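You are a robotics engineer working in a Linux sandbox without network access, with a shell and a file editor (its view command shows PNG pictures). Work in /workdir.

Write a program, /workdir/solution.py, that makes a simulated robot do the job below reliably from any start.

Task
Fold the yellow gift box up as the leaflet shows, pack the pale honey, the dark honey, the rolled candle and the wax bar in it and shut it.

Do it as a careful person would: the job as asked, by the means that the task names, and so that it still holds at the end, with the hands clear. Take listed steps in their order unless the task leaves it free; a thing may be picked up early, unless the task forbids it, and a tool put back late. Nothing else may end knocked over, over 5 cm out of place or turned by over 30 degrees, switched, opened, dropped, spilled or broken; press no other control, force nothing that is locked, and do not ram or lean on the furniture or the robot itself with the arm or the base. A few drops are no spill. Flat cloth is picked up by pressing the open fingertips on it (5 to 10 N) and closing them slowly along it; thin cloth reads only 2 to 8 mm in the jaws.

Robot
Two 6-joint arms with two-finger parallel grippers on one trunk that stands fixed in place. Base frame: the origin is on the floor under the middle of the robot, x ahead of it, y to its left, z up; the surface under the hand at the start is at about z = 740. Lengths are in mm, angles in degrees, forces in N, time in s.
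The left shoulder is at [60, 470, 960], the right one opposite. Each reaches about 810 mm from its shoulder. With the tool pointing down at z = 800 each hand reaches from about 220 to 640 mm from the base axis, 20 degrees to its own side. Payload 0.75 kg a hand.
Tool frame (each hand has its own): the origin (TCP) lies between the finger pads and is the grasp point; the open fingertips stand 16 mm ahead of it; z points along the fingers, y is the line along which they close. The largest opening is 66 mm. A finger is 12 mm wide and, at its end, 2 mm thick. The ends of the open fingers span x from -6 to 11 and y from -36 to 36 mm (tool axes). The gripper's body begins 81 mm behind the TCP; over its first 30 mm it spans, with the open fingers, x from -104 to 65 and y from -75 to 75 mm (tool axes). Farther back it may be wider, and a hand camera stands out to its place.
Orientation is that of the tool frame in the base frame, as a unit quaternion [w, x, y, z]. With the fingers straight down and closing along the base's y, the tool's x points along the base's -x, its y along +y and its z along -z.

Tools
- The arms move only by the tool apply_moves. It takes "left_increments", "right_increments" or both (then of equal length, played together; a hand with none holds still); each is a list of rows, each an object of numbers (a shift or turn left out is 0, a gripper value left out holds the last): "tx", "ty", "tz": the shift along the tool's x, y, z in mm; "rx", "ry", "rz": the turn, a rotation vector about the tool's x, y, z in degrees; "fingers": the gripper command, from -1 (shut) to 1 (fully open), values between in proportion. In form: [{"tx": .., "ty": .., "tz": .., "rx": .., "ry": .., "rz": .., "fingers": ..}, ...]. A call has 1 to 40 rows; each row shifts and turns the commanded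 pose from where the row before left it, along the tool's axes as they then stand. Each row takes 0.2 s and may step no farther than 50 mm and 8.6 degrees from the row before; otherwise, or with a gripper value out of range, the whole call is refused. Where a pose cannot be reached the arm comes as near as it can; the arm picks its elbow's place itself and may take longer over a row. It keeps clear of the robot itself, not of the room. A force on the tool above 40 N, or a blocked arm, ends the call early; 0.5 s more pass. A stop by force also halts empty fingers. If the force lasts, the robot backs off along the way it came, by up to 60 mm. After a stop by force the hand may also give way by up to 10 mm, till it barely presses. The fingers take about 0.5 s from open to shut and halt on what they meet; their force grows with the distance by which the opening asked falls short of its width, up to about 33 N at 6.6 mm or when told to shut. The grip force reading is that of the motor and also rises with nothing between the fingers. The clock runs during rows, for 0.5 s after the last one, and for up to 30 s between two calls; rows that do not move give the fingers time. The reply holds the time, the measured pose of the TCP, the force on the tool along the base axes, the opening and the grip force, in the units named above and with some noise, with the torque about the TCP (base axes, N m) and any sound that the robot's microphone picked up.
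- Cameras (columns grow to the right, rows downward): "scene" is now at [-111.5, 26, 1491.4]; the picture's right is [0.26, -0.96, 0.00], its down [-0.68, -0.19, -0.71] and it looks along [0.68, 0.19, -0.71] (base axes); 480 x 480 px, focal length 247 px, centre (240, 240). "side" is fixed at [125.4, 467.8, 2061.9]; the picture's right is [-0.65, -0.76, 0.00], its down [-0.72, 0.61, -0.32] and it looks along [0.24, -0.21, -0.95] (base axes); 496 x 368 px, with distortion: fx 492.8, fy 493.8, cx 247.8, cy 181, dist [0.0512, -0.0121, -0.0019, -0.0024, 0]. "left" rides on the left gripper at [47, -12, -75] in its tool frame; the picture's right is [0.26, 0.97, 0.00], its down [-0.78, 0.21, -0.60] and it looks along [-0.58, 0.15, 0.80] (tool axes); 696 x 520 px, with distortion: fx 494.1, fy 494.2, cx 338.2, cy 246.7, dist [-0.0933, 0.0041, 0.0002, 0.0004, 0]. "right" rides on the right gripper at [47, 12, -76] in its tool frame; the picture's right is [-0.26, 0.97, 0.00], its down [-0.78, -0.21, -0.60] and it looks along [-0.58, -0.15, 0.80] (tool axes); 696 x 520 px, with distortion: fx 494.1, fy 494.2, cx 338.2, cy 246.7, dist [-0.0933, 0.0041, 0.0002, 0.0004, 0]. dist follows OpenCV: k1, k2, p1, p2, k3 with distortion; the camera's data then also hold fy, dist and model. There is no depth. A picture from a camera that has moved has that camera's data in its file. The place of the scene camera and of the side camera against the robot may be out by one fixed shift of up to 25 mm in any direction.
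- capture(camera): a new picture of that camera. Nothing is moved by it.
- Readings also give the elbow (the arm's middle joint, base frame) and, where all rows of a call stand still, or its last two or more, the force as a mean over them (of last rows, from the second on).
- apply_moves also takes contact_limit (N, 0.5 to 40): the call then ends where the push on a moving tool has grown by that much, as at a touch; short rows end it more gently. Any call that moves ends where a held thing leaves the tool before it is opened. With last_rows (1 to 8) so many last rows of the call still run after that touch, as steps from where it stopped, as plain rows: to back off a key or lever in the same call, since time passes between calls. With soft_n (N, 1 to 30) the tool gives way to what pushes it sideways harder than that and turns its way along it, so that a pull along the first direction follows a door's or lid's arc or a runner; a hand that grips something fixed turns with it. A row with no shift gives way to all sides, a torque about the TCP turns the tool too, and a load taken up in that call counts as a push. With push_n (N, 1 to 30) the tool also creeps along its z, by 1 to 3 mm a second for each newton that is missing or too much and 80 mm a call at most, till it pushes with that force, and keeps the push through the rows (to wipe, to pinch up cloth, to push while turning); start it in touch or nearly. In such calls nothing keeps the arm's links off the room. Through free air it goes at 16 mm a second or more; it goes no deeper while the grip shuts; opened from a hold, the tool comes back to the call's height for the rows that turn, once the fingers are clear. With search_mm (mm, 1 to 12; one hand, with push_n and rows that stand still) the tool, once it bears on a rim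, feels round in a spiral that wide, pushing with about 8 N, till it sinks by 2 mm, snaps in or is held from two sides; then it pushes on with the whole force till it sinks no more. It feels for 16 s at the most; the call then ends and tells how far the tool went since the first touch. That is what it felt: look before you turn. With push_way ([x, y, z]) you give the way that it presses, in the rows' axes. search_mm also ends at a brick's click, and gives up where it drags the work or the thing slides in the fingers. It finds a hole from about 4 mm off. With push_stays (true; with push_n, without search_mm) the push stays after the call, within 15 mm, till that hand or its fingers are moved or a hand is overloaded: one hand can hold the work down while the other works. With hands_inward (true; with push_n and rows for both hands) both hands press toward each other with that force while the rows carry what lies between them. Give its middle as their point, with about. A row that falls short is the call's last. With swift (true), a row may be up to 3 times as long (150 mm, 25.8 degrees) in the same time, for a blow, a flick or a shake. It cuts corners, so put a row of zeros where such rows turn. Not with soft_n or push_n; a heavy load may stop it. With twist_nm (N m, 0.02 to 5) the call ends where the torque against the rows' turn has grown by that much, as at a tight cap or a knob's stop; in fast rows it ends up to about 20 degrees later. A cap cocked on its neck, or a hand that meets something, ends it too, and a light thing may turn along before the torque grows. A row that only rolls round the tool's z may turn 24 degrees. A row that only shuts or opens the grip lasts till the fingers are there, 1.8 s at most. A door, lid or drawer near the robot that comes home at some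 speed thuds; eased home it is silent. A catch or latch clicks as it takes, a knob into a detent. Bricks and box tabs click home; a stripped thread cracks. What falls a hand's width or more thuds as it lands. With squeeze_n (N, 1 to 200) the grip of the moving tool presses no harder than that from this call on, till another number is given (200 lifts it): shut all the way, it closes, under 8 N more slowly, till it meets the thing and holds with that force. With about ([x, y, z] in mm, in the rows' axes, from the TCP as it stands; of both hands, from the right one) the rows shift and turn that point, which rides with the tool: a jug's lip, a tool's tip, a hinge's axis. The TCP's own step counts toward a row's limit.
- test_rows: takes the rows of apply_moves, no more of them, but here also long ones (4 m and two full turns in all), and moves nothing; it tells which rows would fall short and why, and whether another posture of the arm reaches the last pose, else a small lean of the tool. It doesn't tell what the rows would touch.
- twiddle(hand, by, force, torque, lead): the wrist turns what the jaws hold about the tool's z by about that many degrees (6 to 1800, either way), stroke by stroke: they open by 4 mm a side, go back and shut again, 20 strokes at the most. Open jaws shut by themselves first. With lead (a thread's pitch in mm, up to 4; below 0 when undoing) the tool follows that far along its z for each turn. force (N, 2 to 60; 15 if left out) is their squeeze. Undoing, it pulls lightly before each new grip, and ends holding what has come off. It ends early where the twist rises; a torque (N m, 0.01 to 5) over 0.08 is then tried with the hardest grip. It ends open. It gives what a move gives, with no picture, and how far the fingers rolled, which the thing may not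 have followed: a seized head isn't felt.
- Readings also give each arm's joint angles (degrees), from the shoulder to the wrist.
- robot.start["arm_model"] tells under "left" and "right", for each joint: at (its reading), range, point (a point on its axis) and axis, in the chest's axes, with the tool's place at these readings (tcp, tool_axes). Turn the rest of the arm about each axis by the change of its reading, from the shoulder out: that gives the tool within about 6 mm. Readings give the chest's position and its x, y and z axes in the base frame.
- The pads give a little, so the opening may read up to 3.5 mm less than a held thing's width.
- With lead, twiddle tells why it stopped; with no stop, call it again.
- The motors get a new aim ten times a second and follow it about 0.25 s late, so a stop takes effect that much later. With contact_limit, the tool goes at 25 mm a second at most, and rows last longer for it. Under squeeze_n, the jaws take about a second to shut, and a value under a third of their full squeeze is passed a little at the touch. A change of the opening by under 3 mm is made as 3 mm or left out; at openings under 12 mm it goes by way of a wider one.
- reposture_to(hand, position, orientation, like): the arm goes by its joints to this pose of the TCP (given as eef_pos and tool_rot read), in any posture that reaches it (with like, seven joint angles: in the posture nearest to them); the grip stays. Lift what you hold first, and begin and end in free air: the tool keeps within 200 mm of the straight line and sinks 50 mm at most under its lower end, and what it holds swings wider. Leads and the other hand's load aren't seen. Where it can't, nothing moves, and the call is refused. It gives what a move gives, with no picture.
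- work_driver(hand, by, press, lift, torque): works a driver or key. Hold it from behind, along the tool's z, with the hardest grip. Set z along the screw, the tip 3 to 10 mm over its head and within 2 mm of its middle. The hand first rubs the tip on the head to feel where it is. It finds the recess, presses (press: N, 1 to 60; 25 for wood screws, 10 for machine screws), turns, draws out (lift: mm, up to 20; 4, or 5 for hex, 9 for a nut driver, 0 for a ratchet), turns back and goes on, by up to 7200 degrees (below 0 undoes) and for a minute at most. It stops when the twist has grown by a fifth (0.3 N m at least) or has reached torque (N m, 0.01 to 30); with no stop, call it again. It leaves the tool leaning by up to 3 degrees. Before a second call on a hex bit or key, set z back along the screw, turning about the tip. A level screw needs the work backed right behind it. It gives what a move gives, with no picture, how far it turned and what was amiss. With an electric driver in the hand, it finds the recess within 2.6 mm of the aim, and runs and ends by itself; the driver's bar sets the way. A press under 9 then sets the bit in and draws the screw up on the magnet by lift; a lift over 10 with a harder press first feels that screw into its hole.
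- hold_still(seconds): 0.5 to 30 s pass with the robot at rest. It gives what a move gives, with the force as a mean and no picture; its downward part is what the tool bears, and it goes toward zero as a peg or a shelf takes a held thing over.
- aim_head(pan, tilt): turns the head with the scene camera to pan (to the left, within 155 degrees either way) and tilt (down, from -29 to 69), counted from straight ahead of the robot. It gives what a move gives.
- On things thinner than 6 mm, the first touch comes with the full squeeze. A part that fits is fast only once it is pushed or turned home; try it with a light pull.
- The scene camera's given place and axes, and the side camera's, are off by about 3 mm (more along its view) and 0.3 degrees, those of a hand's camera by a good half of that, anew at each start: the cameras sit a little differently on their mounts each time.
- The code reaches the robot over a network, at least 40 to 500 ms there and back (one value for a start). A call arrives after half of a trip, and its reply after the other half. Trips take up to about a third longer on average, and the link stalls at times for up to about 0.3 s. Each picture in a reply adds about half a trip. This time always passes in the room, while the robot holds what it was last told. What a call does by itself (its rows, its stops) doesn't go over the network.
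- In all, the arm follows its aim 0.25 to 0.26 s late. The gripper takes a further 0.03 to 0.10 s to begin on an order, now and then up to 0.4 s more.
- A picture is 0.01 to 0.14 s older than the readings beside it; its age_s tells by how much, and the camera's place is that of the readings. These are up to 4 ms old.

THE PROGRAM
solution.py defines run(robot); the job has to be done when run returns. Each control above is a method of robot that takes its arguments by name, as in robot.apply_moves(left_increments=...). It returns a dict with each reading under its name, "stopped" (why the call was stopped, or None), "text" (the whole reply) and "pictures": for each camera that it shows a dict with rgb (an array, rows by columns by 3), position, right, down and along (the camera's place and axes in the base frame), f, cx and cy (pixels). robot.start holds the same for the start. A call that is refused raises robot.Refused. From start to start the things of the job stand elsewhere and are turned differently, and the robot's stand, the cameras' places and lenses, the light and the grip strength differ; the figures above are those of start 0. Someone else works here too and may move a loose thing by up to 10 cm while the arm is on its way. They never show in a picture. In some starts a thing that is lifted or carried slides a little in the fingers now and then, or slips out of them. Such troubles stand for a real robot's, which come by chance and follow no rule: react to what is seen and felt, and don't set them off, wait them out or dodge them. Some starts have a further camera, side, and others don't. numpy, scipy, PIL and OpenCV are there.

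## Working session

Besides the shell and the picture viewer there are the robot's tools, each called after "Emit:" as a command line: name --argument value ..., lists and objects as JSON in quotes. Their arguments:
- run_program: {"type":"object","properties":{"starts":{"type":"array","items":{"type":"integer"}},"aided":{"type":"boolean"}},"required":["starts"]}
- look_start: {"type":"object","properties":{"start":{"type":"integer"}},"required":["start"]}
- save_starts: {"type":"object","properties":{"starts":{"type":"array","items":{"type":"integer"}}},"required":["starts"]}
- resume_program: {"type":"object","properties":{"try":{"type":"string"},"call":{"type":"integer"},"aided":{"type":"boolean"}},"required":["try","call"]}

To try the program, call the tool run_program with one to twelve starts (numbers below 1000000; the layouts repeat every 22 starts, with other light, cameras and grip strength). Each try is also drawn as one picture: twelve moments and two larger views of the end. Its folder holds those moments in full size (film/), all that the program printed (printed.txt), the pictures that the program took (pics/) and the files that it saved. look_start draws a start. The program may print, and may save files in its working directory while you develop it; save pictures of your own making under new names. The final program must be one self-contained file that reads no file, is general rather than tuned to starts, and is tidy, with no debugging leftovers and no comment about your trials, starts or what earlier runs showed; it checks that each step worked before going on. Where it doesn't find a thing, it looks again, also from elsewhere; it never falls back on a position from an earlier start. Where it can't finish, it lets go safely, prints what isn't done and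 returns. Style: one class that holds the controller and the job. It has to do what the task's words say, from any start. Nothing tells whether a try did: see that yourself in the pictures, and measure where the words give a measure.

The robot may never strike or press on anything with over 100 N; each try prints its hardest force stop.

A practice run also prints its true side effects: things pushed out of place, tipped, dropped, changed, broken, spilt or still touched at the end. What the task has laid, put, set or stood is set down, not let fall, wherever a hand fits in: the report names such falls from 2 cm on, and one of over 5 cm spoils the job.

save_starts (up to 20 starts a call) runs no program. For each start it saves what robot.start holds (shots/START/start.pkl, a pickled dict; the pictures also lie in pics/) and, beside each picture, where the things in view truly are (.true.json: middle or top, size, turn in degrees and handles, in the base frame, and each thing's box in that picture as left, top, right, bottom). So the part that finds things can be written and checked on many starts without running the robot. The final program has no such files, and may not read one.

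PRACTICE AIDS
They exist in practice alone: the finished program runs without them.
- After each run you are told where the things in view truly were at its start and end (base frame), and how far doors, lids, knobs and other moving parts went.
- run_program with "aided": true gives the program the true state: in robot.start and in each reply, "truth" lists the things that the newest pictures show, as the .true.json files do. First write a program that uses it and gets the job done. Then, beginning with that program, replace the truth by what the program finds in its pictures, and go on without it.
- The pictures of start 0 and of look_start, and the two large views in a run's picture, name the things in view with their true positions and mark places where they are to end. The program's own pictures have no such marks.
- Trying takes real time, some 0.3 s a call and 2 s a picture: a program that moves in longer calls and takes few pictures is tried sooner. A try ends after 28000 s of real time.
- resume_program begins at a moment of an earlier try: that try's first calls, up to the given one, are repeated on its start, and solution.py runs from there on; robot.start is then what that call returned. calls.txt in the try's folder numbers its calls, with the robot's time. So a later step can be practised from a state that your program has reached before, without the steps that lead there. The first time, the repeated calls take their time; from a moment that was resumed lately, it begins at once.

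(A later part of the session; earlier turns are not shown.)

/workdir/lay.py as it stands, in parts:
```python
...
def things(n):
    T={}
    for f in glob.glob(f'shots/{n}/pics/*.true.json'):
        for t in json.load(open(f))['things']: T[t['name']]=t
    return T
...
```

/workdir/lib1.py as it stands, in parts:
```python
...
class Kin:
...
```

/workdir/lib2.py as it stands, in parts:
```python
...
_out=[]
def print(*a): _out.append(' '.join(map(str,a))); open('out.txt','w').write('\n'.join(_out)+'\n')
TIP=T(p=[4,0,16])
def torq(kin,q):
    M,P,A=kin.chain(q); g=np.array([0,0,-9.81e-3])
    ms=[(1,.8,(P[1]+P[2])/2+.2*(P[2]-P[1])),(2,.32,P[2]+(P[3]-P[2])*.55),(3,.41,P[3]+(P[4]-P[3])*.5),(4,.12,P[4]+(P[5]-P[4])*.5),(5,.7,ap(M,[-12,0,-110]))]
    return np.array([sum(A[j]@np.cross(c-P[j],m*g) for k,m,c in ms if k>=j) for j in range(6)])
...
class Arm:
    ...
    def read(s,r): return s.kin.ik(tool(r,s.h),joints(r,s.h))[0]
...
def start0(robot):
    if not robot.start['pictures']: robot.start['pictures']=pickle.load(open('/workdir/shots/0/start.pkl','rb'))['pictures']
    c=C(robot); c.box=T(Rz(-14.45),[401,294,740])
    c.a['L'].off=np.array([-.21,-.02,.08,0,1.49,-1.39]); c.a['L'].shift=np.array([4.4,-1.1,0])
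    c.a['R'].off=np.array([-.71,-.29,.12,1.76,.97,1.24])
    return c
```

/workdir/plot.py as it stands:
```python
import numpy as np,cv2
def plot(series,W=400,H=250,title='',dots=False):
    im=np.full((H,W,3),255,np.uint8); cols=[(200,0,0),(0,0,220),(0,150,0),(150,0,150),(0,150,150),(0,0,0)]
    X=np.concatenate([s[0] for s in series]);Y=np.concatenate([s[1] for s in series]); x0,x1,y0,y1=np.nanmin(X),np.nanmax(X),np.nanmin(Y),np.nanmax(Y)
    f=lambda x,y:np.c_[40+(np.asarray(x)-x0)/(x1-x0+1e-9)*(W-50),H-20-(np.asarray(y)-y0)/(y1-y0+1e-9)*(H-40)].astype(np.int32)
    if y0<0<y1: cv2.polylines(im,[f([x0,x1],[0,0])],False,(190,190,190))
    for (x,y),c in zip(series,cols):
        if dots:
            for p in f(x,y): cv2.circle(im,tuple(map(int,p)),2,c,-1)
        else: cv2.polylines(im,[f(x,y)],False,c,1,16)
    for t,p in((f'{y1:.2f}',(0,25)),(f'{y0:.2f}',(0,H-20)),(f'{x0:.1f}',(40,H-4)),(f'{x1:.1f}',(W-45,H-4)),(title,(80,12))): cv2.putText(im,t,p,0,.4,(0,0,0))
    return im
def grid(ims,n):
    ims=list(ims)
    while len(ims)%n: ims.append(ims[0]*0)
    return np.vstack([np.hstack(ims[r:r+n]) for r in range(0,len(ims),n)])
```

View /workdir/start0/pics/000_scene.png

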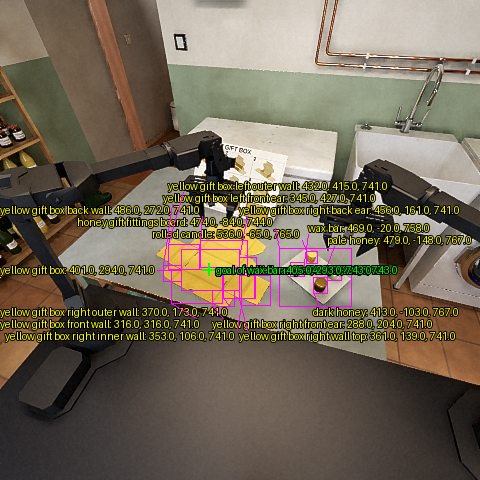

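```bash
cd /workdir; cat show.py; cat lay.py; cat t2.py; cat seg.py; cat t4.py; ls shots/0/pics; ls runs/020_start0 runs/020_start0/*/ | head -80
```

```text
import sys,glob,pickle,cv2,numpy as np
from plot import grid
run=sorted(glob.glob('runs/*'))[-1] if len(sys.argv)<2 or sys.argv[1]=='-' else glob.glob(f'runs/{sys.argv[1]}*')[0]
n=int(sys.argv[2]) if len(sys.argv)>2 else 4
L=pickle.load(open(run+'/log.pkl','rb'))['log']
if len(sys.argv)>3: L=[L[i] for i in eval(sys.argv[3])]
W=int(sys.argv[4]) if len(sys.argv)>4 else 348; H=W*3//4; ims=[]
for l in L:
    im=l['pic']['rgb'][...,::-1]
    if l['cam'] in('left','right'): im=im[::-1,::-1]
    if l['cam']=='side': im=im[90:330,90:410]
    if l['cam']=='scene': im=im[150:345,100:360]
    im=cv2.resize(im,(W,H),interpolation=cv2.INTER_AREA if im.shape[1]>W else cv2.INTER_CUBIC).copy(); cv2.putText(im,f"{l['n']} {l['tag']}",(3,14),0,.5,(255,0,255),2); ims.append(im)
cv2.imwrite('v/a.png',grid(ims,n))
from lib1 import *
from plot import grid
import json,glob
def things(n):
    T={}
    for f in glob.glob(f'shots/{n}/pics/*.true.json'):
        for t in json.load(open(f))['things']: T[t['name']]=t
    return T
if __name__=='__main__':
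    ims=[]; s_=.24
    for n in range(20):
        s=pickle.load(open(f'shots/{n}/start.pkl','rb')); t=things(n); b=t.get('yellow gift box inside'); o=t.get('honey gift fittings board')
        if b:
            c=np.array(b['top'][:2])-[60,470]; az=np.degrees(np.arctan2(c[1],c[0]))
            print(n,b['top'][:2],b['yaw']+90,'r',round(np.hypot(*c)),'az',round(az),'rel',round(b['yaw']+90-az),'board',o and o['centre'][:2],o and o['yaw'])
        p=s['pictures']['side']; Y,X=np.meshgrid(np.arange(900,-400,-1/s_),np.arange(1000,0,-1/s_))
        uv=proj(p,ap(inv(campose(p)),np.stack([X,Y,X*0+740],-1))).astype(np.float32)
        im=cv2.remap(p['rgb'][...,::-1].copy(),uv[...,0],uv[...,1],cv2.INTER_CUBIC)
        for y in(470,-470):
            cc=(int((900-y)*s_),int(940*s_)); cv2.circle(im,cc,4,(0,0,255),-1); cv2.circle(im,cc,int(700*s_),(0,0,255),1)
        cv2.line(im,(0,int(815*s_)),(400,int(815*s_)),(255,0,0),1); cv2.putText(im,str(n),(3,18),0,.6,(255,0,255),2); ims.append(im)
    cv2.imwrite('v/a.png',grid(ims,5))
from t1 import *
from scipy.optimize import least_squares
from scipy.ndimage import map_coordinates
L=[l for l in L if l['tag']=='cal']+pickle.load(open('runs/003_start0/log.pkl','rb'))['log']
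def half():
    segs=[[(-119.3,12),(-119.3,89)],[(-117.5,92),(-117,118),(-104,141),(-64,141)],[(-58,144),(-58,155)],[(-54,164),(-51.5,225),(-42,225)],[(-18,225),(0,225)]]
    return segs
import sys,os
def edges(segs,step=4):
    P=[];N=[]
    for s in segs:
        s=np.array(s,float)
        for a,b in zip(s,s[1:]):
            d=b-a; l=np.linalg.norm(d); n=max(1,int(l/step)); 
            for t in (np.arange(n)+.5)/n: P.append(a+d*t); N.append([-d[1]/l,d[0]/l])
    P=np.array(P);N=np.array(N)
    P=np.r_[P,P*[1,-1]];N=np.r_[N,N*[1,-1]]
    return np.c_[P,np.full(len(P),2.8)],np.c_[N,np.zeros(len(N))]
def yel(rgb):
    f=rgb.astype(np.float32); return np.maximum(0,np.minimum(f[...,0],f[...,1]*1.15)-f[...,2])
def fingmask(rgb):
    d=(rgb.max(2)<110)&(yel(rgb)<45); d=cv2.morphologyEx(d.astype(np.uint8),cv2.MORPH_OPEN,np.ones((11,11),np.uint8))
    return cv2.dilate(d,np.ones((11,11),np.uint8))>0
def fit(pic,BC,P,N,radii=(30,15,8,4,3,3)):
    Y=cv2.GaussianBlur(yel(pic['rgb']),(0,0),.8); F=fingmask(pic['rgb']); H,W=Y.shape
    for r in radii:
        u=proj(pic,ap(BC,P)); t=proj(pic,ap(BC,P+np.cross([0,0,1],N)))-u; n=np.c_[t[:,1],-t[:,0]]; n/=np.linalg.norm(n,axis=1)[:,None]
        n*=np.sign(((proj(pic,ap(BC,P+N))-u)*n).sum(1))[:,None]
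        s=np.arange(-r-1,r+1.01,.5); S=u[:,None]+n[:,None]*s[None,:,None]
        v=map_coordinates(Y,[S[...,1],S[...,0]],order=1,mode='nearest'); g=v[:,:-4]-v[:,4:]; k=g.argmax(1); k=np.clip(k,1,g.shape[1]-2); i=np.arange(len(k))
        a,b,c=g[i,k-1],g[i,k],g[i,k+1]; off=s[k+2]+.5*np.clip((a-c)/(2*(a-2*b+c)-1e-9),-1,1); m=u+n*off[:,None]
        ok=(b>35)&(m[:,0]>4)&(m[:,0]<W-5)&(m[:,1]>4)&(m[:,1]<H-5)&(ap(BC,P)[:,2]>30)
        ok[ok]=~F[m[ok,1].astype(int),m[ok,0].astype(int)]
        f=lambda x:((proj(pic,ap(BC@T(rv(x[:3]),x[3:]),P[ok]))-m[ok])*n[ok]).sum(1)
        x=least_squares(lambda x:np.r_[f(x),x*.03],np.zeros(6),loss='cauchy',f_scale=max(.5,r/6)).x; e=f(x); BC=BC@T(rv(x[:3]),x[3:])
    return BC,e,ok
def slot(x0,x1,y0,y1): return [(x0,y0),(x1,y0),(x1,y1),(x0,y1),(x0,y0)]
SEG=[[(-119.3,14),(-119.3,88)],[(-117.5,93),(-117,118),(-104,141),(-65,141)],[(-58,144),(-58,155)],[(-54,165),(-51.5,225),(-43,225)],[(-17,225),(17,225)],[(43,225),(51.5,225),(54,165)],[(58,155),(58,144)],
 [(65,141),(104,141),(117,118),(117.5,100)],[(170,136),(205,136),(222,87)],[(232,79),(268,79)],[(289,58),(289,0)],slot(18,42,85,89.5),slot(-42,-18,85,89.5)]
if __name__=='__main__':
    if os.path.exists('seg.py'): exec(open('seg.py').read())
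    P,N=edges(SEG); st=[]; out=[]
    for l in L:
        p=l['pic']; BC,e,ok=fit(p,inv(campose(p))@BOX,P,N); out.append((BC,ok.sum(),np.median(abs(e))))
        if BC[2,2]<-.8:
            q=dict(p); im=p['rgb'].copy(); im[fingmask(im)]=0; q['rgb']=im
            r=rect(q,inv(BC),-130,300,-240,240,3); st+=[r[:720],r[720:][::-1]]
    print([(o[1],round(float(o[2]),2)) for o in out]); pickle.dump(out,open('poses.pkl','wb'))
    st=np.array(st); m=(st.max(3)>20)
    m=np.array([cv2.erode(k.astype(np.uint8),np.ones((1,1),np.uint8)) for k in m])
    im=(np.einsum('nhwc,nhw->hwc',st,m,dtype=np.float32)/(m.sum(0)[...,None]+1e-6)).astype(np.uint8); cv2.imwrite('v/mosaic.png',im)
    for x in range(-120,300,20):
        cv2.line(im,((x+130)*3,0),((x+130)*3,8),(255,0,0),1); cv2.putText(im,str(x),((x+130)*3-12,22),0,.4,(255,0,0))
    for y in range(0,240,20):
        cv2.line(im,(0,(240-y)*3),(8,(240-y)*3),(255,0,0),1); cv2.putText(im,str(y),(10,(240-y)*3+4),0,.4,(255,0,0))
    for p in P[P[:,1]>0]: cv2.circle(im,(int((p[0]+130)*3*8),int((240-p[1])*3*8)),8,(0,0,255),-1,16,3)
    cv2.imwrite('v/a.png',im)
SEG=[[(-119.3,14),(-119.3,88)],[(-117.3,93),(-115.8,117.2),(-102.3,142.7),(-65,142.7)],[(-58.2,145),(-58.2,155)],[(-53.9,163.2),(-51,224.4),(-43,224.4)],[(-17,224.4),(17,224.4)],[(43,224.4),(51,224.4),(53.9,163.2)],[(58.2,155),(58.2,145)],
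 [(65,142.7),(102.3,142.7),(115.8,117.2),(117,100)],[(127.7,100),(134.3,109.6),(143.8,118.9),(157.5,129.3),(169.2,136.4),(204.3,136.4),(222.5,87)],[(232,78.2),(265,78.2),(273.1,76.7),(280.4,72.2),(285.3,65.6),(287.6,55.2),(287.6,0)],slot(17.8,41.7,84.7,89.3),slot(-41.7,-17.8,84.7,89.3)]
from t2 import *
np.set_printoptions(precision=2)
out=pickle.load(open('poses.pkl','rb'))
def torq(kin,q):
    M,P,A=kin.chain(q); g=np.array([0,0,-9.81e-3])
    ms=[(1,.8,(P[1]+P[2])/2+.2*(P[2]-P[1])),(2,.32,P[2]+(P[3]-P[2])*.55),(3,.41,P[3]+(P[4]-P[3])*.5),(4,.12,P[4]+(P[5]-P[4])*.5),(5,.7,ap(M,[-12,0,-110]))]
    return np.array([sum(A[j]@np.cross(c-P[j],m*g) for k,m,c in ms if k>=j) for j in range(6)])
for h in('left','right'):
    kin=Kin(D['start'],h); X0=D['cam'][h]
    S=[(joints(l['read'],h),tool(l['read'],h),inv(o[0]),l['cmd'][h]) for l,o in zip(L,out) if l['cam']==h and o[1]>100]
    tq=[torq(kin,s[0]) for s in S]; qc=[kin.ik(s[3],s[0])[0] for s in S]
    def res(x,mode):
        r=[]
        for (q,M,C,_),t,c in zip(S,tq,qc):
            dq=x[:6]+(x[15:21]*t if mode>0 else 0)+(x[21:27]*np.tanh(t/.03) if mode>1 else 0)+(x[27:33]*np.sign(c-q) if mode>2 else 0)
            Mt=kin.fk(q+dq)@inv(kin.fk(q))@M
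            Ct=BOX@T(Rz(x[12]),[x[13],x[14],0])@C@inv(X0@T(rv(x[6:9]),x[9:12]))
            r.append(np.r_[Mt[:3,3]-Ct[:3,3],4*lg(Mt[:3,:3]@Ct[:3,:3].T)])
        return np.array(r)
    pri=np.r_[[3]*6,[.2]*3,[2]*3,.2,.5,.5,[3]*6,[1]*6,[1]*6]
    print(h,'raw',res(np.zeros(33),0).mean(0)/[1,1,1,4,4,4],res(np.zeros(33),0).std(0)/[1,1,1,4,4,4])
    for mode in range(4):
        x=least_squares(lambda x:np.r_[res(x,mode).ravel(),.7*x/pri],np.zeros(33),loss='soft_l1').x; r=res(x,mode)
        print(mode,'rms',r.std(0)/[1,1,1,4,4,4]); print('  off',x[:6],'cam',x[6:12],'box',x[12:15],'\n  comp',x[15:21],'bl',x[21:27],'dir',x[27:])
000_left.json
000_left.png
000_left.true.json
000_right.json
000_right.png
000_right.true.json
000_scene.json
000_scene.png
000_scene.true.json
000_side.json
000_side.png
000_side.true.json
runs/020_start0:
calls.txt
film
film.png
log.pkl
out.txt
pics
printed.txt
solution.py

runs/020_start0/film/:
00_0s.png
01_23s.png
02_43s.png
03_56s.png
04_74s.png
05_94s.png
06_123s.png
07_146s.png
08_172s.png
09_195s.png
10_233s.png
11_280s.png

runs/020_start0/pics/:
000_left.json
000_left.png
000_right.json
000_right.png
000_scene.json
000_scene.png
000_side.json
000_side.png
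002_side.json
002_side.png
```

```bash
cd /workdir; cat > t7.py <<'E'
from lib1 import *
exec(open('lib2.py').read().replace("def print","def print_"))
D=pickle.load(open('runs/024_start0/fr.pkl','rb'))
st=pickle.load(open('shots/0/start.pkl','rb')); kin=Kin(st,'left')
np.set_printoptions(precision=2)
prev=None
for q,m,r in D:
    t=torq(kin,m)
    print(q.round(0), (m-q), '' if prev is None else np.sign(q-prev).astype(int), t.round(1)[1:5])
    prev=q
E
python3 t7.py
```

```text
[  0.   2. 108.  -0.  69.   1.] [ 0.22  2.09 -0.25  0.14  0.51  0.14]  [5.2 3.6 0.  0.1]
[ -7.  47.  65. -15. 111.  -5.] [ 0.27 -0.08  1.12  0.35 -0.84  0.34] [-1  1 -1 -1  1 -1] [ 8.4  3.1  0.1 -0.4]
[ -8.  49.  62. -17. 113.  -3.] [ 0.25  0.51  0.35  0.32 -0.18 -0.25] [-1  1 -1 -1  1  1] [ 8.6  3.   0.2 -0.4]
[ -7.  47.  65. -15. 111.  -5.] [-0.17  3.23 -0.74 -0.1   0.54  0.3 ] [ 1 -1  1  1 -1 -1] [ 8.6  3.   0.1 -0.4]
[-31.   1. 122.  27.  77. -65.] [ 0.38  1.84 -0.21 -0.65 -0.07  0.61] [-1 -1  1  1 -1 -1] [ 4.5  2.9 -0.3 -0.2]
[-32.  -2. 124.  25.  75. -67.] [-0.02  1.81 -0.18  0.06  0.52  0.2 ] [-1 -1  1 -1 -1 -1] [ 4.2  3.  -0.3 -0.2]
[-31.   1. 122.  27.  77. -65.] [-0.17 -0.29  0.81 -0.6  -0.44 -0.1 ] [ 1  1 -1  1  1  1] [ 4.3  3.  -0.3 -0.2]
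[  0.  -2. 113.  -2.  73.  89.] [-0.24  1.8   0.51  0.09  0.19 -0.45] [ 1 -1 -1 -1 -1  1] [ 4.6  3.4  0.1 -0.1]
[  2.   1. 110.   0.  71.  91.] [-0.35 -0.33  0.76 -0.29  0.46 -0.48] [ 1  1 -1  1 -1  1] [ 4.7  3.5  0.1 -0. ]
[  0.  -2. 113.  -2.  73.  89.] [-0.13  1.84 -0.24  0.3  -0.07 -0.18] [-1 -1  1 -1  1 -1] [ 4.6  3.4  0.1 -0.1]
[ 22.  16.  96. -32.  99.  47.] [-0.18 -0.07  0.77  0.55 -0.57  0.34] [ 1  1 -1 -1  1 -1] [ 6.1  3.2  0.4 -0.3]
[ 20.  19.  94. -30. 101.  49.] [ 0.4  -0.26  1.12 -0.24 -0.58 -0.29] [-1  1 -1  1  1  1] [ 6.3  3.2  0.4 -0.3]
[ 22.  16.  96. -32.  99.  47.] [-0.31  2.24 -0.21  0.56  0.36  0.22] [ 1 -1  1 -1 -1 -1] [ 6.3  3.1  0.4 -0.3]
[-20. -12. 133.  20.  56.  40.] [ 0.27  1.37 -0.13 -0.53  0.41  0.27] [-1 -1  1  1 -1 -1] [ 3.3  3.3 -0.1  0.1]
[-21.  -9. 136.  18.  54.  42.] [ 0.38 -0.52 -0.    0.14  0.21 -0.12] [-1  1  1 -1 -1  1] [ 3.3  3.1 -0.1  0. ]
[-20. -12. 133.  20.  56.  40.] [-0.55  1.33  0.81 -0.16 -0.14  0.1 ] [ 1 -1 -1  1  1 -1] [ 3.3  3.2 -0.1  0. ]
[-23.  14. 100.  35.  78.   5.] [ 0.22  0.1   0.97 -0.29 -0.5   0.23] [-1  1 -1  1  1 -1] [ 6.1  3.4 -0.3 -0.1]
[-22.  17. 102.  33.  80.   7.] [ 0.02 -0.28  0.03 -0.09 -0.52 -0.1 ] [ 1  1  1 -1  1  1] [ 6.2  3.2 -0.3 -0.2]
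[-23.  14. 100.  35.  78.   5.] [ 0.54  2.03  0.99 -0.65  0.14  0.7 ] [-1 -1 -1  1 -1 -1] [ 6.2  3.3 -0.3 -0.1]
[-14.  25.  92.  27. 111. -22.] [-0.35 -0.02  0.92 -0.05 -0.68  0.18] [ 1  1 -1 -1  1 -1] [ 6.7  2.9 -0.3 -0.4]
[-12.  22.  94.  25. 113. -20.] [-0.13  2.3  -0.44 -0.07 -0.21 -0.1 ] [ 1 -1  1 -1  1  1] [ 6.6  2.9 -0.3 -0.5]
[-14.  25.  92.  27. 111. -22.] [ 0.22 -0.24  0.82 -0.38  0.22  0.43] [-1  1 -1  1 -1 -1] [ 6.6  2.9 -0.3 -0.4]
[-19.  25.  88.  16.  70.  43.] [ 0.12  0.38  0.73  0.02  0.2  -0.55] [-1 -1 -1 -1 -1  1] [ 7.2  3.5 -0.1 -0. ]
[-18.  28.  90.  14.  68.  41.] [-0.34 -0.24  0.55  0.19  0.01  0.21] [ 1  1  1 -1 -1 -1] [ 7.2  3.3 -0.1 -0. ]
[-19.  25.  88.  16.  70.  43.] [ 0.12  2.22  1.09 -0.23 -0.39 -0.54] [-1 -1 -1  1  1  1] [ 7.3  3.4 -0.1 -0. ]
[-13.  24.  83.  22.  67.  60.] [-0.27  2.65  0.63 -0.19  0.36 -0.26] [ 1 -1 -1  1 -1  1] [ 7.5  3.6 -0.1  0. ]
[-11.  27.  80.  24.  65.  62.] [-0.43  0.17  0.83 -0.32  0.49 -0.66] [ 1  1 -1  1 -1  1] [ 7.6  3.7 -0.2  0.1]
[-13.  24.  83.  22.  67.  60.] [ 0.04  2.98 -0.52  0.06 -0.06 -0.07] [-1 -1  1 -1  1 -1] [ 7.6  3.6 -0.2  0.1]
[  8.  35.  93. -31. 103.  86.] [-0.2   0.04 -0.1   0.39 -0.54 -0.42] [ 1  1  1 -1  1  1] [ 7.1  2.5  0.3 -0.5]
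[  7.  32.  90. -33. 105.  84.] [ 0.15  2.37  0.59  0.34 -0.49 -0.01] [-1 -1 -1 -1  1 -1] [ 7.2  2.6  0.3 -0.5]
[  8.  35.  93. -31. 103.  86.] [-0.21 -0.13 -0.08 -0.02  0.08 -0.31] [ 1  1  1  1 -1  1] [ 7.1  2.5  0.3 -0.5]
[ 15.  18.  99. -31.  61.  15.] [-0.1   2.13  0.33  0.09  0.05  0.45] [ 1 -1  1 -1 -1 -1] [6.7 3.4 0.3 0. ]
[ 16.  15.  97. -29.  63.  13.] [-0.16  2.25  0.89 -0.07 -0.28  0.44] [ 1 -1 -1  1  1 -1] [6.6 3.5 0.3 0.1]
[ 15.  18.  99. -31.  61.  15.] [ 0.33  0.09 -0.12  0.31  0.41 -0.29] [-1  1  1 -1 -1  1] [6.6 3.5 0.3 0. ]
[-13.  55.  39.  12. 123.  55.] [ 0.09 -0.03  1.35 -0.39 -0.67 -0.59] [-1  1 -1  1  1  1] [ 9.2  3.4 -0.1 -0.4]
[-15.  52.  41.  14. 125.  53.] [ 0.23  2.69  0.47 -0.59 -1.08  0.08] [-1 -1  1  1  1 -1] [ 9.1  3.3 -0.1 -0.4]
[-13.  55.  39.  12. 123.  55.] [-0.24  0.16  1.15  0.09 -0.06 -0.59] [ 1  1 -1 -1 -1  1] [ 9.2  3.4 -0.1 -0.4]
[ 11.  35.  74. -29.  71.  69.] [-0.18  2.82 -0.23  0.37  0.54 -0.34] [ 1 -1  1 -1 -1  1] [ 8.3  3.5  0.3 -0. ]
[  9.  38.  77. -31.  69.  67.] [ 0.32 -0.01  0.51  0.13 -0.02  0.38] [-1  1  1 -1 -1 -1] [ 8.2  3.5  0.3 -0. ]
[ 11.  35.  74. -29.  71.  69.] [-0.02  2.25  1.96 -0.35 -0.83  0.33] [ 1 -1 -1  1  1  1] [ 8.2  3.5  0.3 -0. ]
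[-25.  29.  88.  28.  95.  20.] [ 0.16  2.7  -0.26 -0.37 -0.4   0.32] [-1 -1  1  1  1 -1] [ 7.3  3.  -0.3 -0.3]
[-23.  26.  86.  26.  97.  18.] [-0.21  2.66  0.52  0.11 -0.25  0.41] [ 1 -1 -1 -1  1 -1] [ 7.2  3.1 -0.3 -0.3]
[-25.  29.  88.  28.  95.  20.] [ 0.34  0.35 -0.32 -0.49  0.21 -0.  ] [-1  1  1  1 -1  1] [ 7.2  3.1 -0.3 -0.3]
[ 14.   3. 121. -20.  67.  38.] [-0.52  1.92 -0.25  0.38  0.42 -0.44] [ 1 -1  1 -1 -1  1] [ 4.8  3.   0.2 -0.1]
[ 13.   6. 124. -18.  65.  40.] [ 0.09 -0.41  0.08 -0.16  0.14 -0.62] [-1  1  1  1 -1  1] [ 4.7  2.8  0.2 -0.1]
[ 14.   3. 121. -20.  67.  38.] [ 0.14  1.45  0.93  0.01 -0.1   0.48] [ 1 -1 -1 -1  1 -1] [ 4.7  2.9  0.2 -0.1]
[ -6.  46.  40.   0. 121. -75.] [ 0.27  0.02  1.16 -0.36 -0.47  0.29] [-1  1 -1  1  1 -1] [ 8.8  3.5 -0.1 -0.3]
[ -8.  43.  43.  -2. 119. -77.] [0.14 2.57 0.36 0.1  0.11 0.35] [-1 -1  1 -1 -1 -1] [ 8.8  3.5 -0.1 -0.3]
[ -6.  46.  40.   0. 121. -75.] [-0.01 -0.14  1.32 -0.37 -0.48 -0.15] [ 1  1 -1  1  1  1] [ 8.8  3.5 -0.1 -0.3]
[-11.  36.  75.   2. 101. -63.] [ 0.14  2.45  0.   -0.16  0.17 -0.25] [-1 -1  1  1 -1  1] [ 7.9  3.1 -0.1 -0.3]
[-13.  38.  72.   0. 103. -65.] [ 0.18 -0.06  1.09  0.23 -0.67  0.19] [-1  1 -1 -1  1 -1] [ 8.   3.2 -0.1 -0.3]
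[-11.  36.  75.   2. 101. -63.] [-0.18  2.63 -0.23 -0.29  0.4  -0.45] [ 1 -1  1  1 -1  1] [ 7.9  3.1 -0.1 -0.3]
[  8.  26.  74. -12.  80. -39.] [-0.31  2.29  0.77  0.45  0.1  -0.3 ] [ 1 -1 -1 -1 -1  1] [7.8 3.7 0.1 0. ]
[  7.  29.  76. -14.  82. -37.] [ 0.07 -0.18  0.81 -0.04 -0.69 -0.37] [-1  1  1 -1  1  1] [ 7.7  3.6  0.1 -0. ]
[  8.  26.  74. -12.  80. -39.] [-0.14  2.75  0.86 -0.24  0.38  0.25] [ 1 -1 -1  1 -1 -1] [7.8 3.7 0.1 0. ]
[ -4.  21.  88. -11.  78.  88.] [ 0.15  2.43  0.09 -0.07 -0.02 -0.43] [-1 -1  1  1 -1  1] [ 7.   3.4  0.2 -0.1]
[-2. 18. 85. -9. 80. 90.] [-0.38  2.4   0.98 -0.01 -0.49 -0.8 ] [ 1 -1 -1  1  1  1] [ 6.9  3.5  0.2 -0.1]
[ -4.  21.  88. -11.  78.  88.] [ 0.22  0.38 -0.38  0.33  0.27 -0.  ] [-1  1  1 -1 -1 -1] [ 6.9  3.5  0.2 -0.1]
[ -7.  12. 104.   0.  73. -86.] [ 0.13  1.98  0.08 -0.4   0.05  0.26] [-1 -1  1  1 -1 -1] [ 5.9  3.2 -0.1 -0.1]
[ -9.   9. 107.   2.  75. -88.] [-0.08  2.05 -0.19 -0.14 -0.17 -0.11] [-1 -1  1  1  1 -1] [ 5.6  3.2 -0.1 -0.1]
[ -7.  12. 104.   0.  73. -86.] [-0.55  0.1   0.51  0.23  0.62 -0.75] [ 1  1 -1 -1 -1  1] [ 5.8  3.2 -0.1 -0.1]
[ -3.  21. 103. -13.  72.  10.] [-0.17 -0.08  0.82  0.03 -0.14 -0.6 ] [ 1  1 -1 -1 -1  1] [ 6.3  3.   0.1 -0.1]
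[ -1.  18. 100. -15.  70.  12.] [-0.08  2.2   0.65  0.2   0.51 -0.44] [ 1 -1 -1 -1 -1  1] [ 6.5  3.2  0.1 -0.1]
[ -3.  21. 103. -13.  72.  10.] [ 0.48 -0.32 -0.12 -0.14 -0.16  0.35] [-1  1  1  1  1 -1] [ 6.4  3.1  0.1 -0.1]
[-21.  33.  78.  18. 109.   9.] [ 0.2   0.01  0.97 -0.5  -0.45 -0.46] [-1  1 -1  1  1 -1] [ 7.6  3.1 -0.2 -0.4]
[-22.  30.  75.  20. 111.   7.] [-0.02  2.8   0.5  -0.47 -0.21 -0.16] [-1 -1 -1  1  1 -1] [ 7.6  3.2 -0.2 -0.4]
[-21.  33.  78.  18. 109.   9.] [-0.41  0.05  0.14 -0.22  0.15 -0.47] [ 1  1  1 -1 -1  1] [ 7.6  3.1 -0.2 -0.4]
```

```bash
cd /workdir; cat > t7.py <<'E'
from lib1 import *
exec(open('lib2.py').read().replace("def print","def print_"))
D=pickle.load(open('runs/024_start0/fr.pkl','rb'))
st=pickle.load(open('shots/0/start.pkl','rb')); kin=Kin(st,'left')
np.set_printoptions(precision=3)
Q=np.array([d[0] for d in D]); M=np.array([d[1] for d in D]); E=(M-Q)[1:]; S=np.sign(np.diff(Q,axis=0)); t=np.array([torq(kin,m) for m in M])[1:]
ok=(np.abs(np.diff(Q,axis=0))>1.4)
for j in range(6):
    A=np.c_[np.ones(len(E)),t[:,j],S[:,j],S[:,j]*abs(t[:,j])]; k=ok[:,j]
    if j in(0,5): A=A[:,[0,2]]
    x=np.linalg.lstsq(A[k],E[k,j],rcond=None)[0]; r=E[k,j]-A[k]@x
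    print(j,x,r.std(),abs(r).max())
    if j in (1,2,3,4):
        A=np.c_[t[:,j],S[:,j],S[:,j]*abs(t[:,j])]
        x=np.linalg.lstsq(A[k],E[k,j],rcond=None)[0]; r=E[k,j]-A[k]@x
        print('  ',x,r.std(),abs(r).max())
print(D[5][2]['text'])
E
python3 t7.py
```

```text
0 [-0.017 -0.213] 0.1540735629732042 0.37493462779603726
1 [-0.05   0.173 -0.638 -0.082] 0.1972136607357817 0.4581593113809248
   [ 0.166 -0.629 -0.083] 0.1974857235401255 0.46275217938647906
2 [-0.711  0.352 -0.48   0.008] 0.3047902163993559 0.9860022583439475
   [ 0.134 -0.586  0.038] 0.30990824927406996 1.0375094772094446
3 [-0.068  0.597 -0.193 -0.152] 0.1322878737362792 0.2687496965027583
   [ 0.6   -0.201 -0.107] 0.1323642935689739 0.3310283984778994
4 [-0.02   0.349 -0.296 -0.165] 0.21130930627475464 0.5595446266521421
   [ 0.407 -0.289 -0.18 ] 0.21155033130131123 0.5569861375475498
5 [-0.062 -0.308] 0.2183794805462211 0.6961260664380959
clock: 14.0
left_eef_pos: [314.1, 534.4, 919.4]
left_tool_rot: [0.04, 0.204, 0.944, -0.256]
left_force: [6.4, 3.7, -1.0]
left_moment: [-0.18, 0.15, -0.04]
left_gripper_width: 66.1
left_grasp_force: 0.1
left_joint angles: [-32.3, -0.1, 0.0, 124.2, 24.8, 76.0, -67.2]
left_elbow: [109.9, 501.0, 1260.0]
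right_eef_pos: [339.6, -101.9, 1030.3]
right_tool_rot: [-0.003, 0.0, 1.0, -0.006]
right_force: [0.8, 1.1, 1.6]
right_moment: [-0.07, 0.0, -0.01]
right_gripper_width: 66.1
right_grasp_force: 0.0
right_joint angles: [52.8, 21.6, 0.0, 66.0, 0.0, 93.3, 52.7]
right_elbow: [160.1, -337.9, 1217.0]
left joints allow a turn about the tool's z of: [100.0, -240.0]
chest position: [-0.0, 0.1, 960.2]
chest axes: [[1.0, 0.0, 0.0], [0.0, 1.0, 0.0], [0.0, 0.0, 1.0]]
head pan, tilt: [15.2, 45.0]
```

```bash
cd /workdir; python3 lay.py; python3 -c "
from lay import *
t=things(0)
for k,v in t.items():
    if 'gift box ' not in k or 'lid' in k or 'tuck' in k or 'inside' in k: print(k,{a:b for a,b in v.items() if a not in('name','box')})
" | cut -c1-420
```

```text
0 [405.0, 293.0] -14.0 r 388 az -27 rel 13 board [474.0, -84.0] 146.0
1 [457.0, 289.0] 20.0 r 436 az -25 rel 45 board [551.0, -37.0] 132.0
2 [409.0, 413.0] -25.0 r 354 az -9 rel -16 board None None
3 [290.0, 341.0] -4.0 r 264 az -29 rel 25 board [372.0, -36.0] -141.0
4 [371.0, 289.0] 13.0 r 360 az -30 rel 43 board [405.0, -93.0] -16.0
5 [296.0, 276.0] 13.0 r 306 az -39 rel 52 board None None
6 [335.0, 348.0] 0.0 r 301 az -24 rel 24 board None None
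7 [428.0, 283.0] -22.0 r 413 az -27 rel 5 board [443.0, -144.0] 44.0
8 [298.0, 207.0] -14.0 r 355 az -48 rel 34 board [324.0, -162.0] 141.0
9 [433.0, 186.0] 39.0 r 469 az -37 rel 76 board [439.0, -135.0] 167.0
10 [418.0, 264.0] 7.0 r 413 az -30 rel 37 board [350.0, -168.0] 167.0
11 [357.0, 103.0] -23.0 r 472 az -51 rel 28 board [316.0, -238.0] 21.0
12 [381.0, 286.0] -29.0 r 370 az -30 rel 1 board None None
13 [354.0, 410.0] 0.0 r 300 az -12 rel 12 board None None
14 [307.0, 408.0] 17.0 r 255 az -14 rel 31 board [374.0, 50.0] 152.0
15 [255.0, 295.0] -4.0 r 262 az -42 rel 38 board None None
16 [367.0, 253.0] 41.0 r 376 az -35 rel 76 board [508.0, -70.0] -94.0
17 [384.0, 300.0] 6.0 r 366 az -28 rel 34 board None None
18 [406.0, 238.0] 21.0 r 417 az -34 rel 55 board None None
19 [269.0, 339.0] 17.0 r 247 az -32 rel 49 board None None
yellow gift box {'centre': [401.0, 294.0, 741.0], 'size': [186.0, 113.0, 3.0], 'yaw': -104.0, 'tilt': 0, 'foot_top_z': [740.0, 743.0]}
pale honey {'centre': [479.0, -148.0, 767.0], 'size': [40.0, 40.0, 39.0], 'yaw': 146.0, 'tilt': 0, 'foot_top_z': [748.0, 787.0]}
yellow gift box inside {'top': [405.0, 293.0, 743.0], 'size': [142.0, 86.0], 'yaw': -104.0}
dark honey {'centre': [413.0, -103.0, 767.0], 'size': [40.0, 40.0, 39.0], 'yaw': 146.0, 'tilt': 0, 'foot_top_z': [748.0, 787.0]}
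rolled candle {'centre': [536.0, -65.0, 765.0], 'size': [32.0, 32.0, 34.0], 'yaw': 146.0, 'tilt': 0, 'foot_top_z': [748.0, 782.0]}
wax bar {'centre': [469.0, -20.0, 758.0], 'size': [44.0, 26.0, 20.0], 'yaw': -124.0, 'tilt': 0, 'foot_top_z': [748.0, 768.0]}
honey gift fittings board {'centre': [474.0, -84.0, 744.0], 'size': [160.0, 200.0, 8.0], 'yaw': 146.0, 'tilt': 0, 'foot_top_z': [740.0, 748.0]}
```

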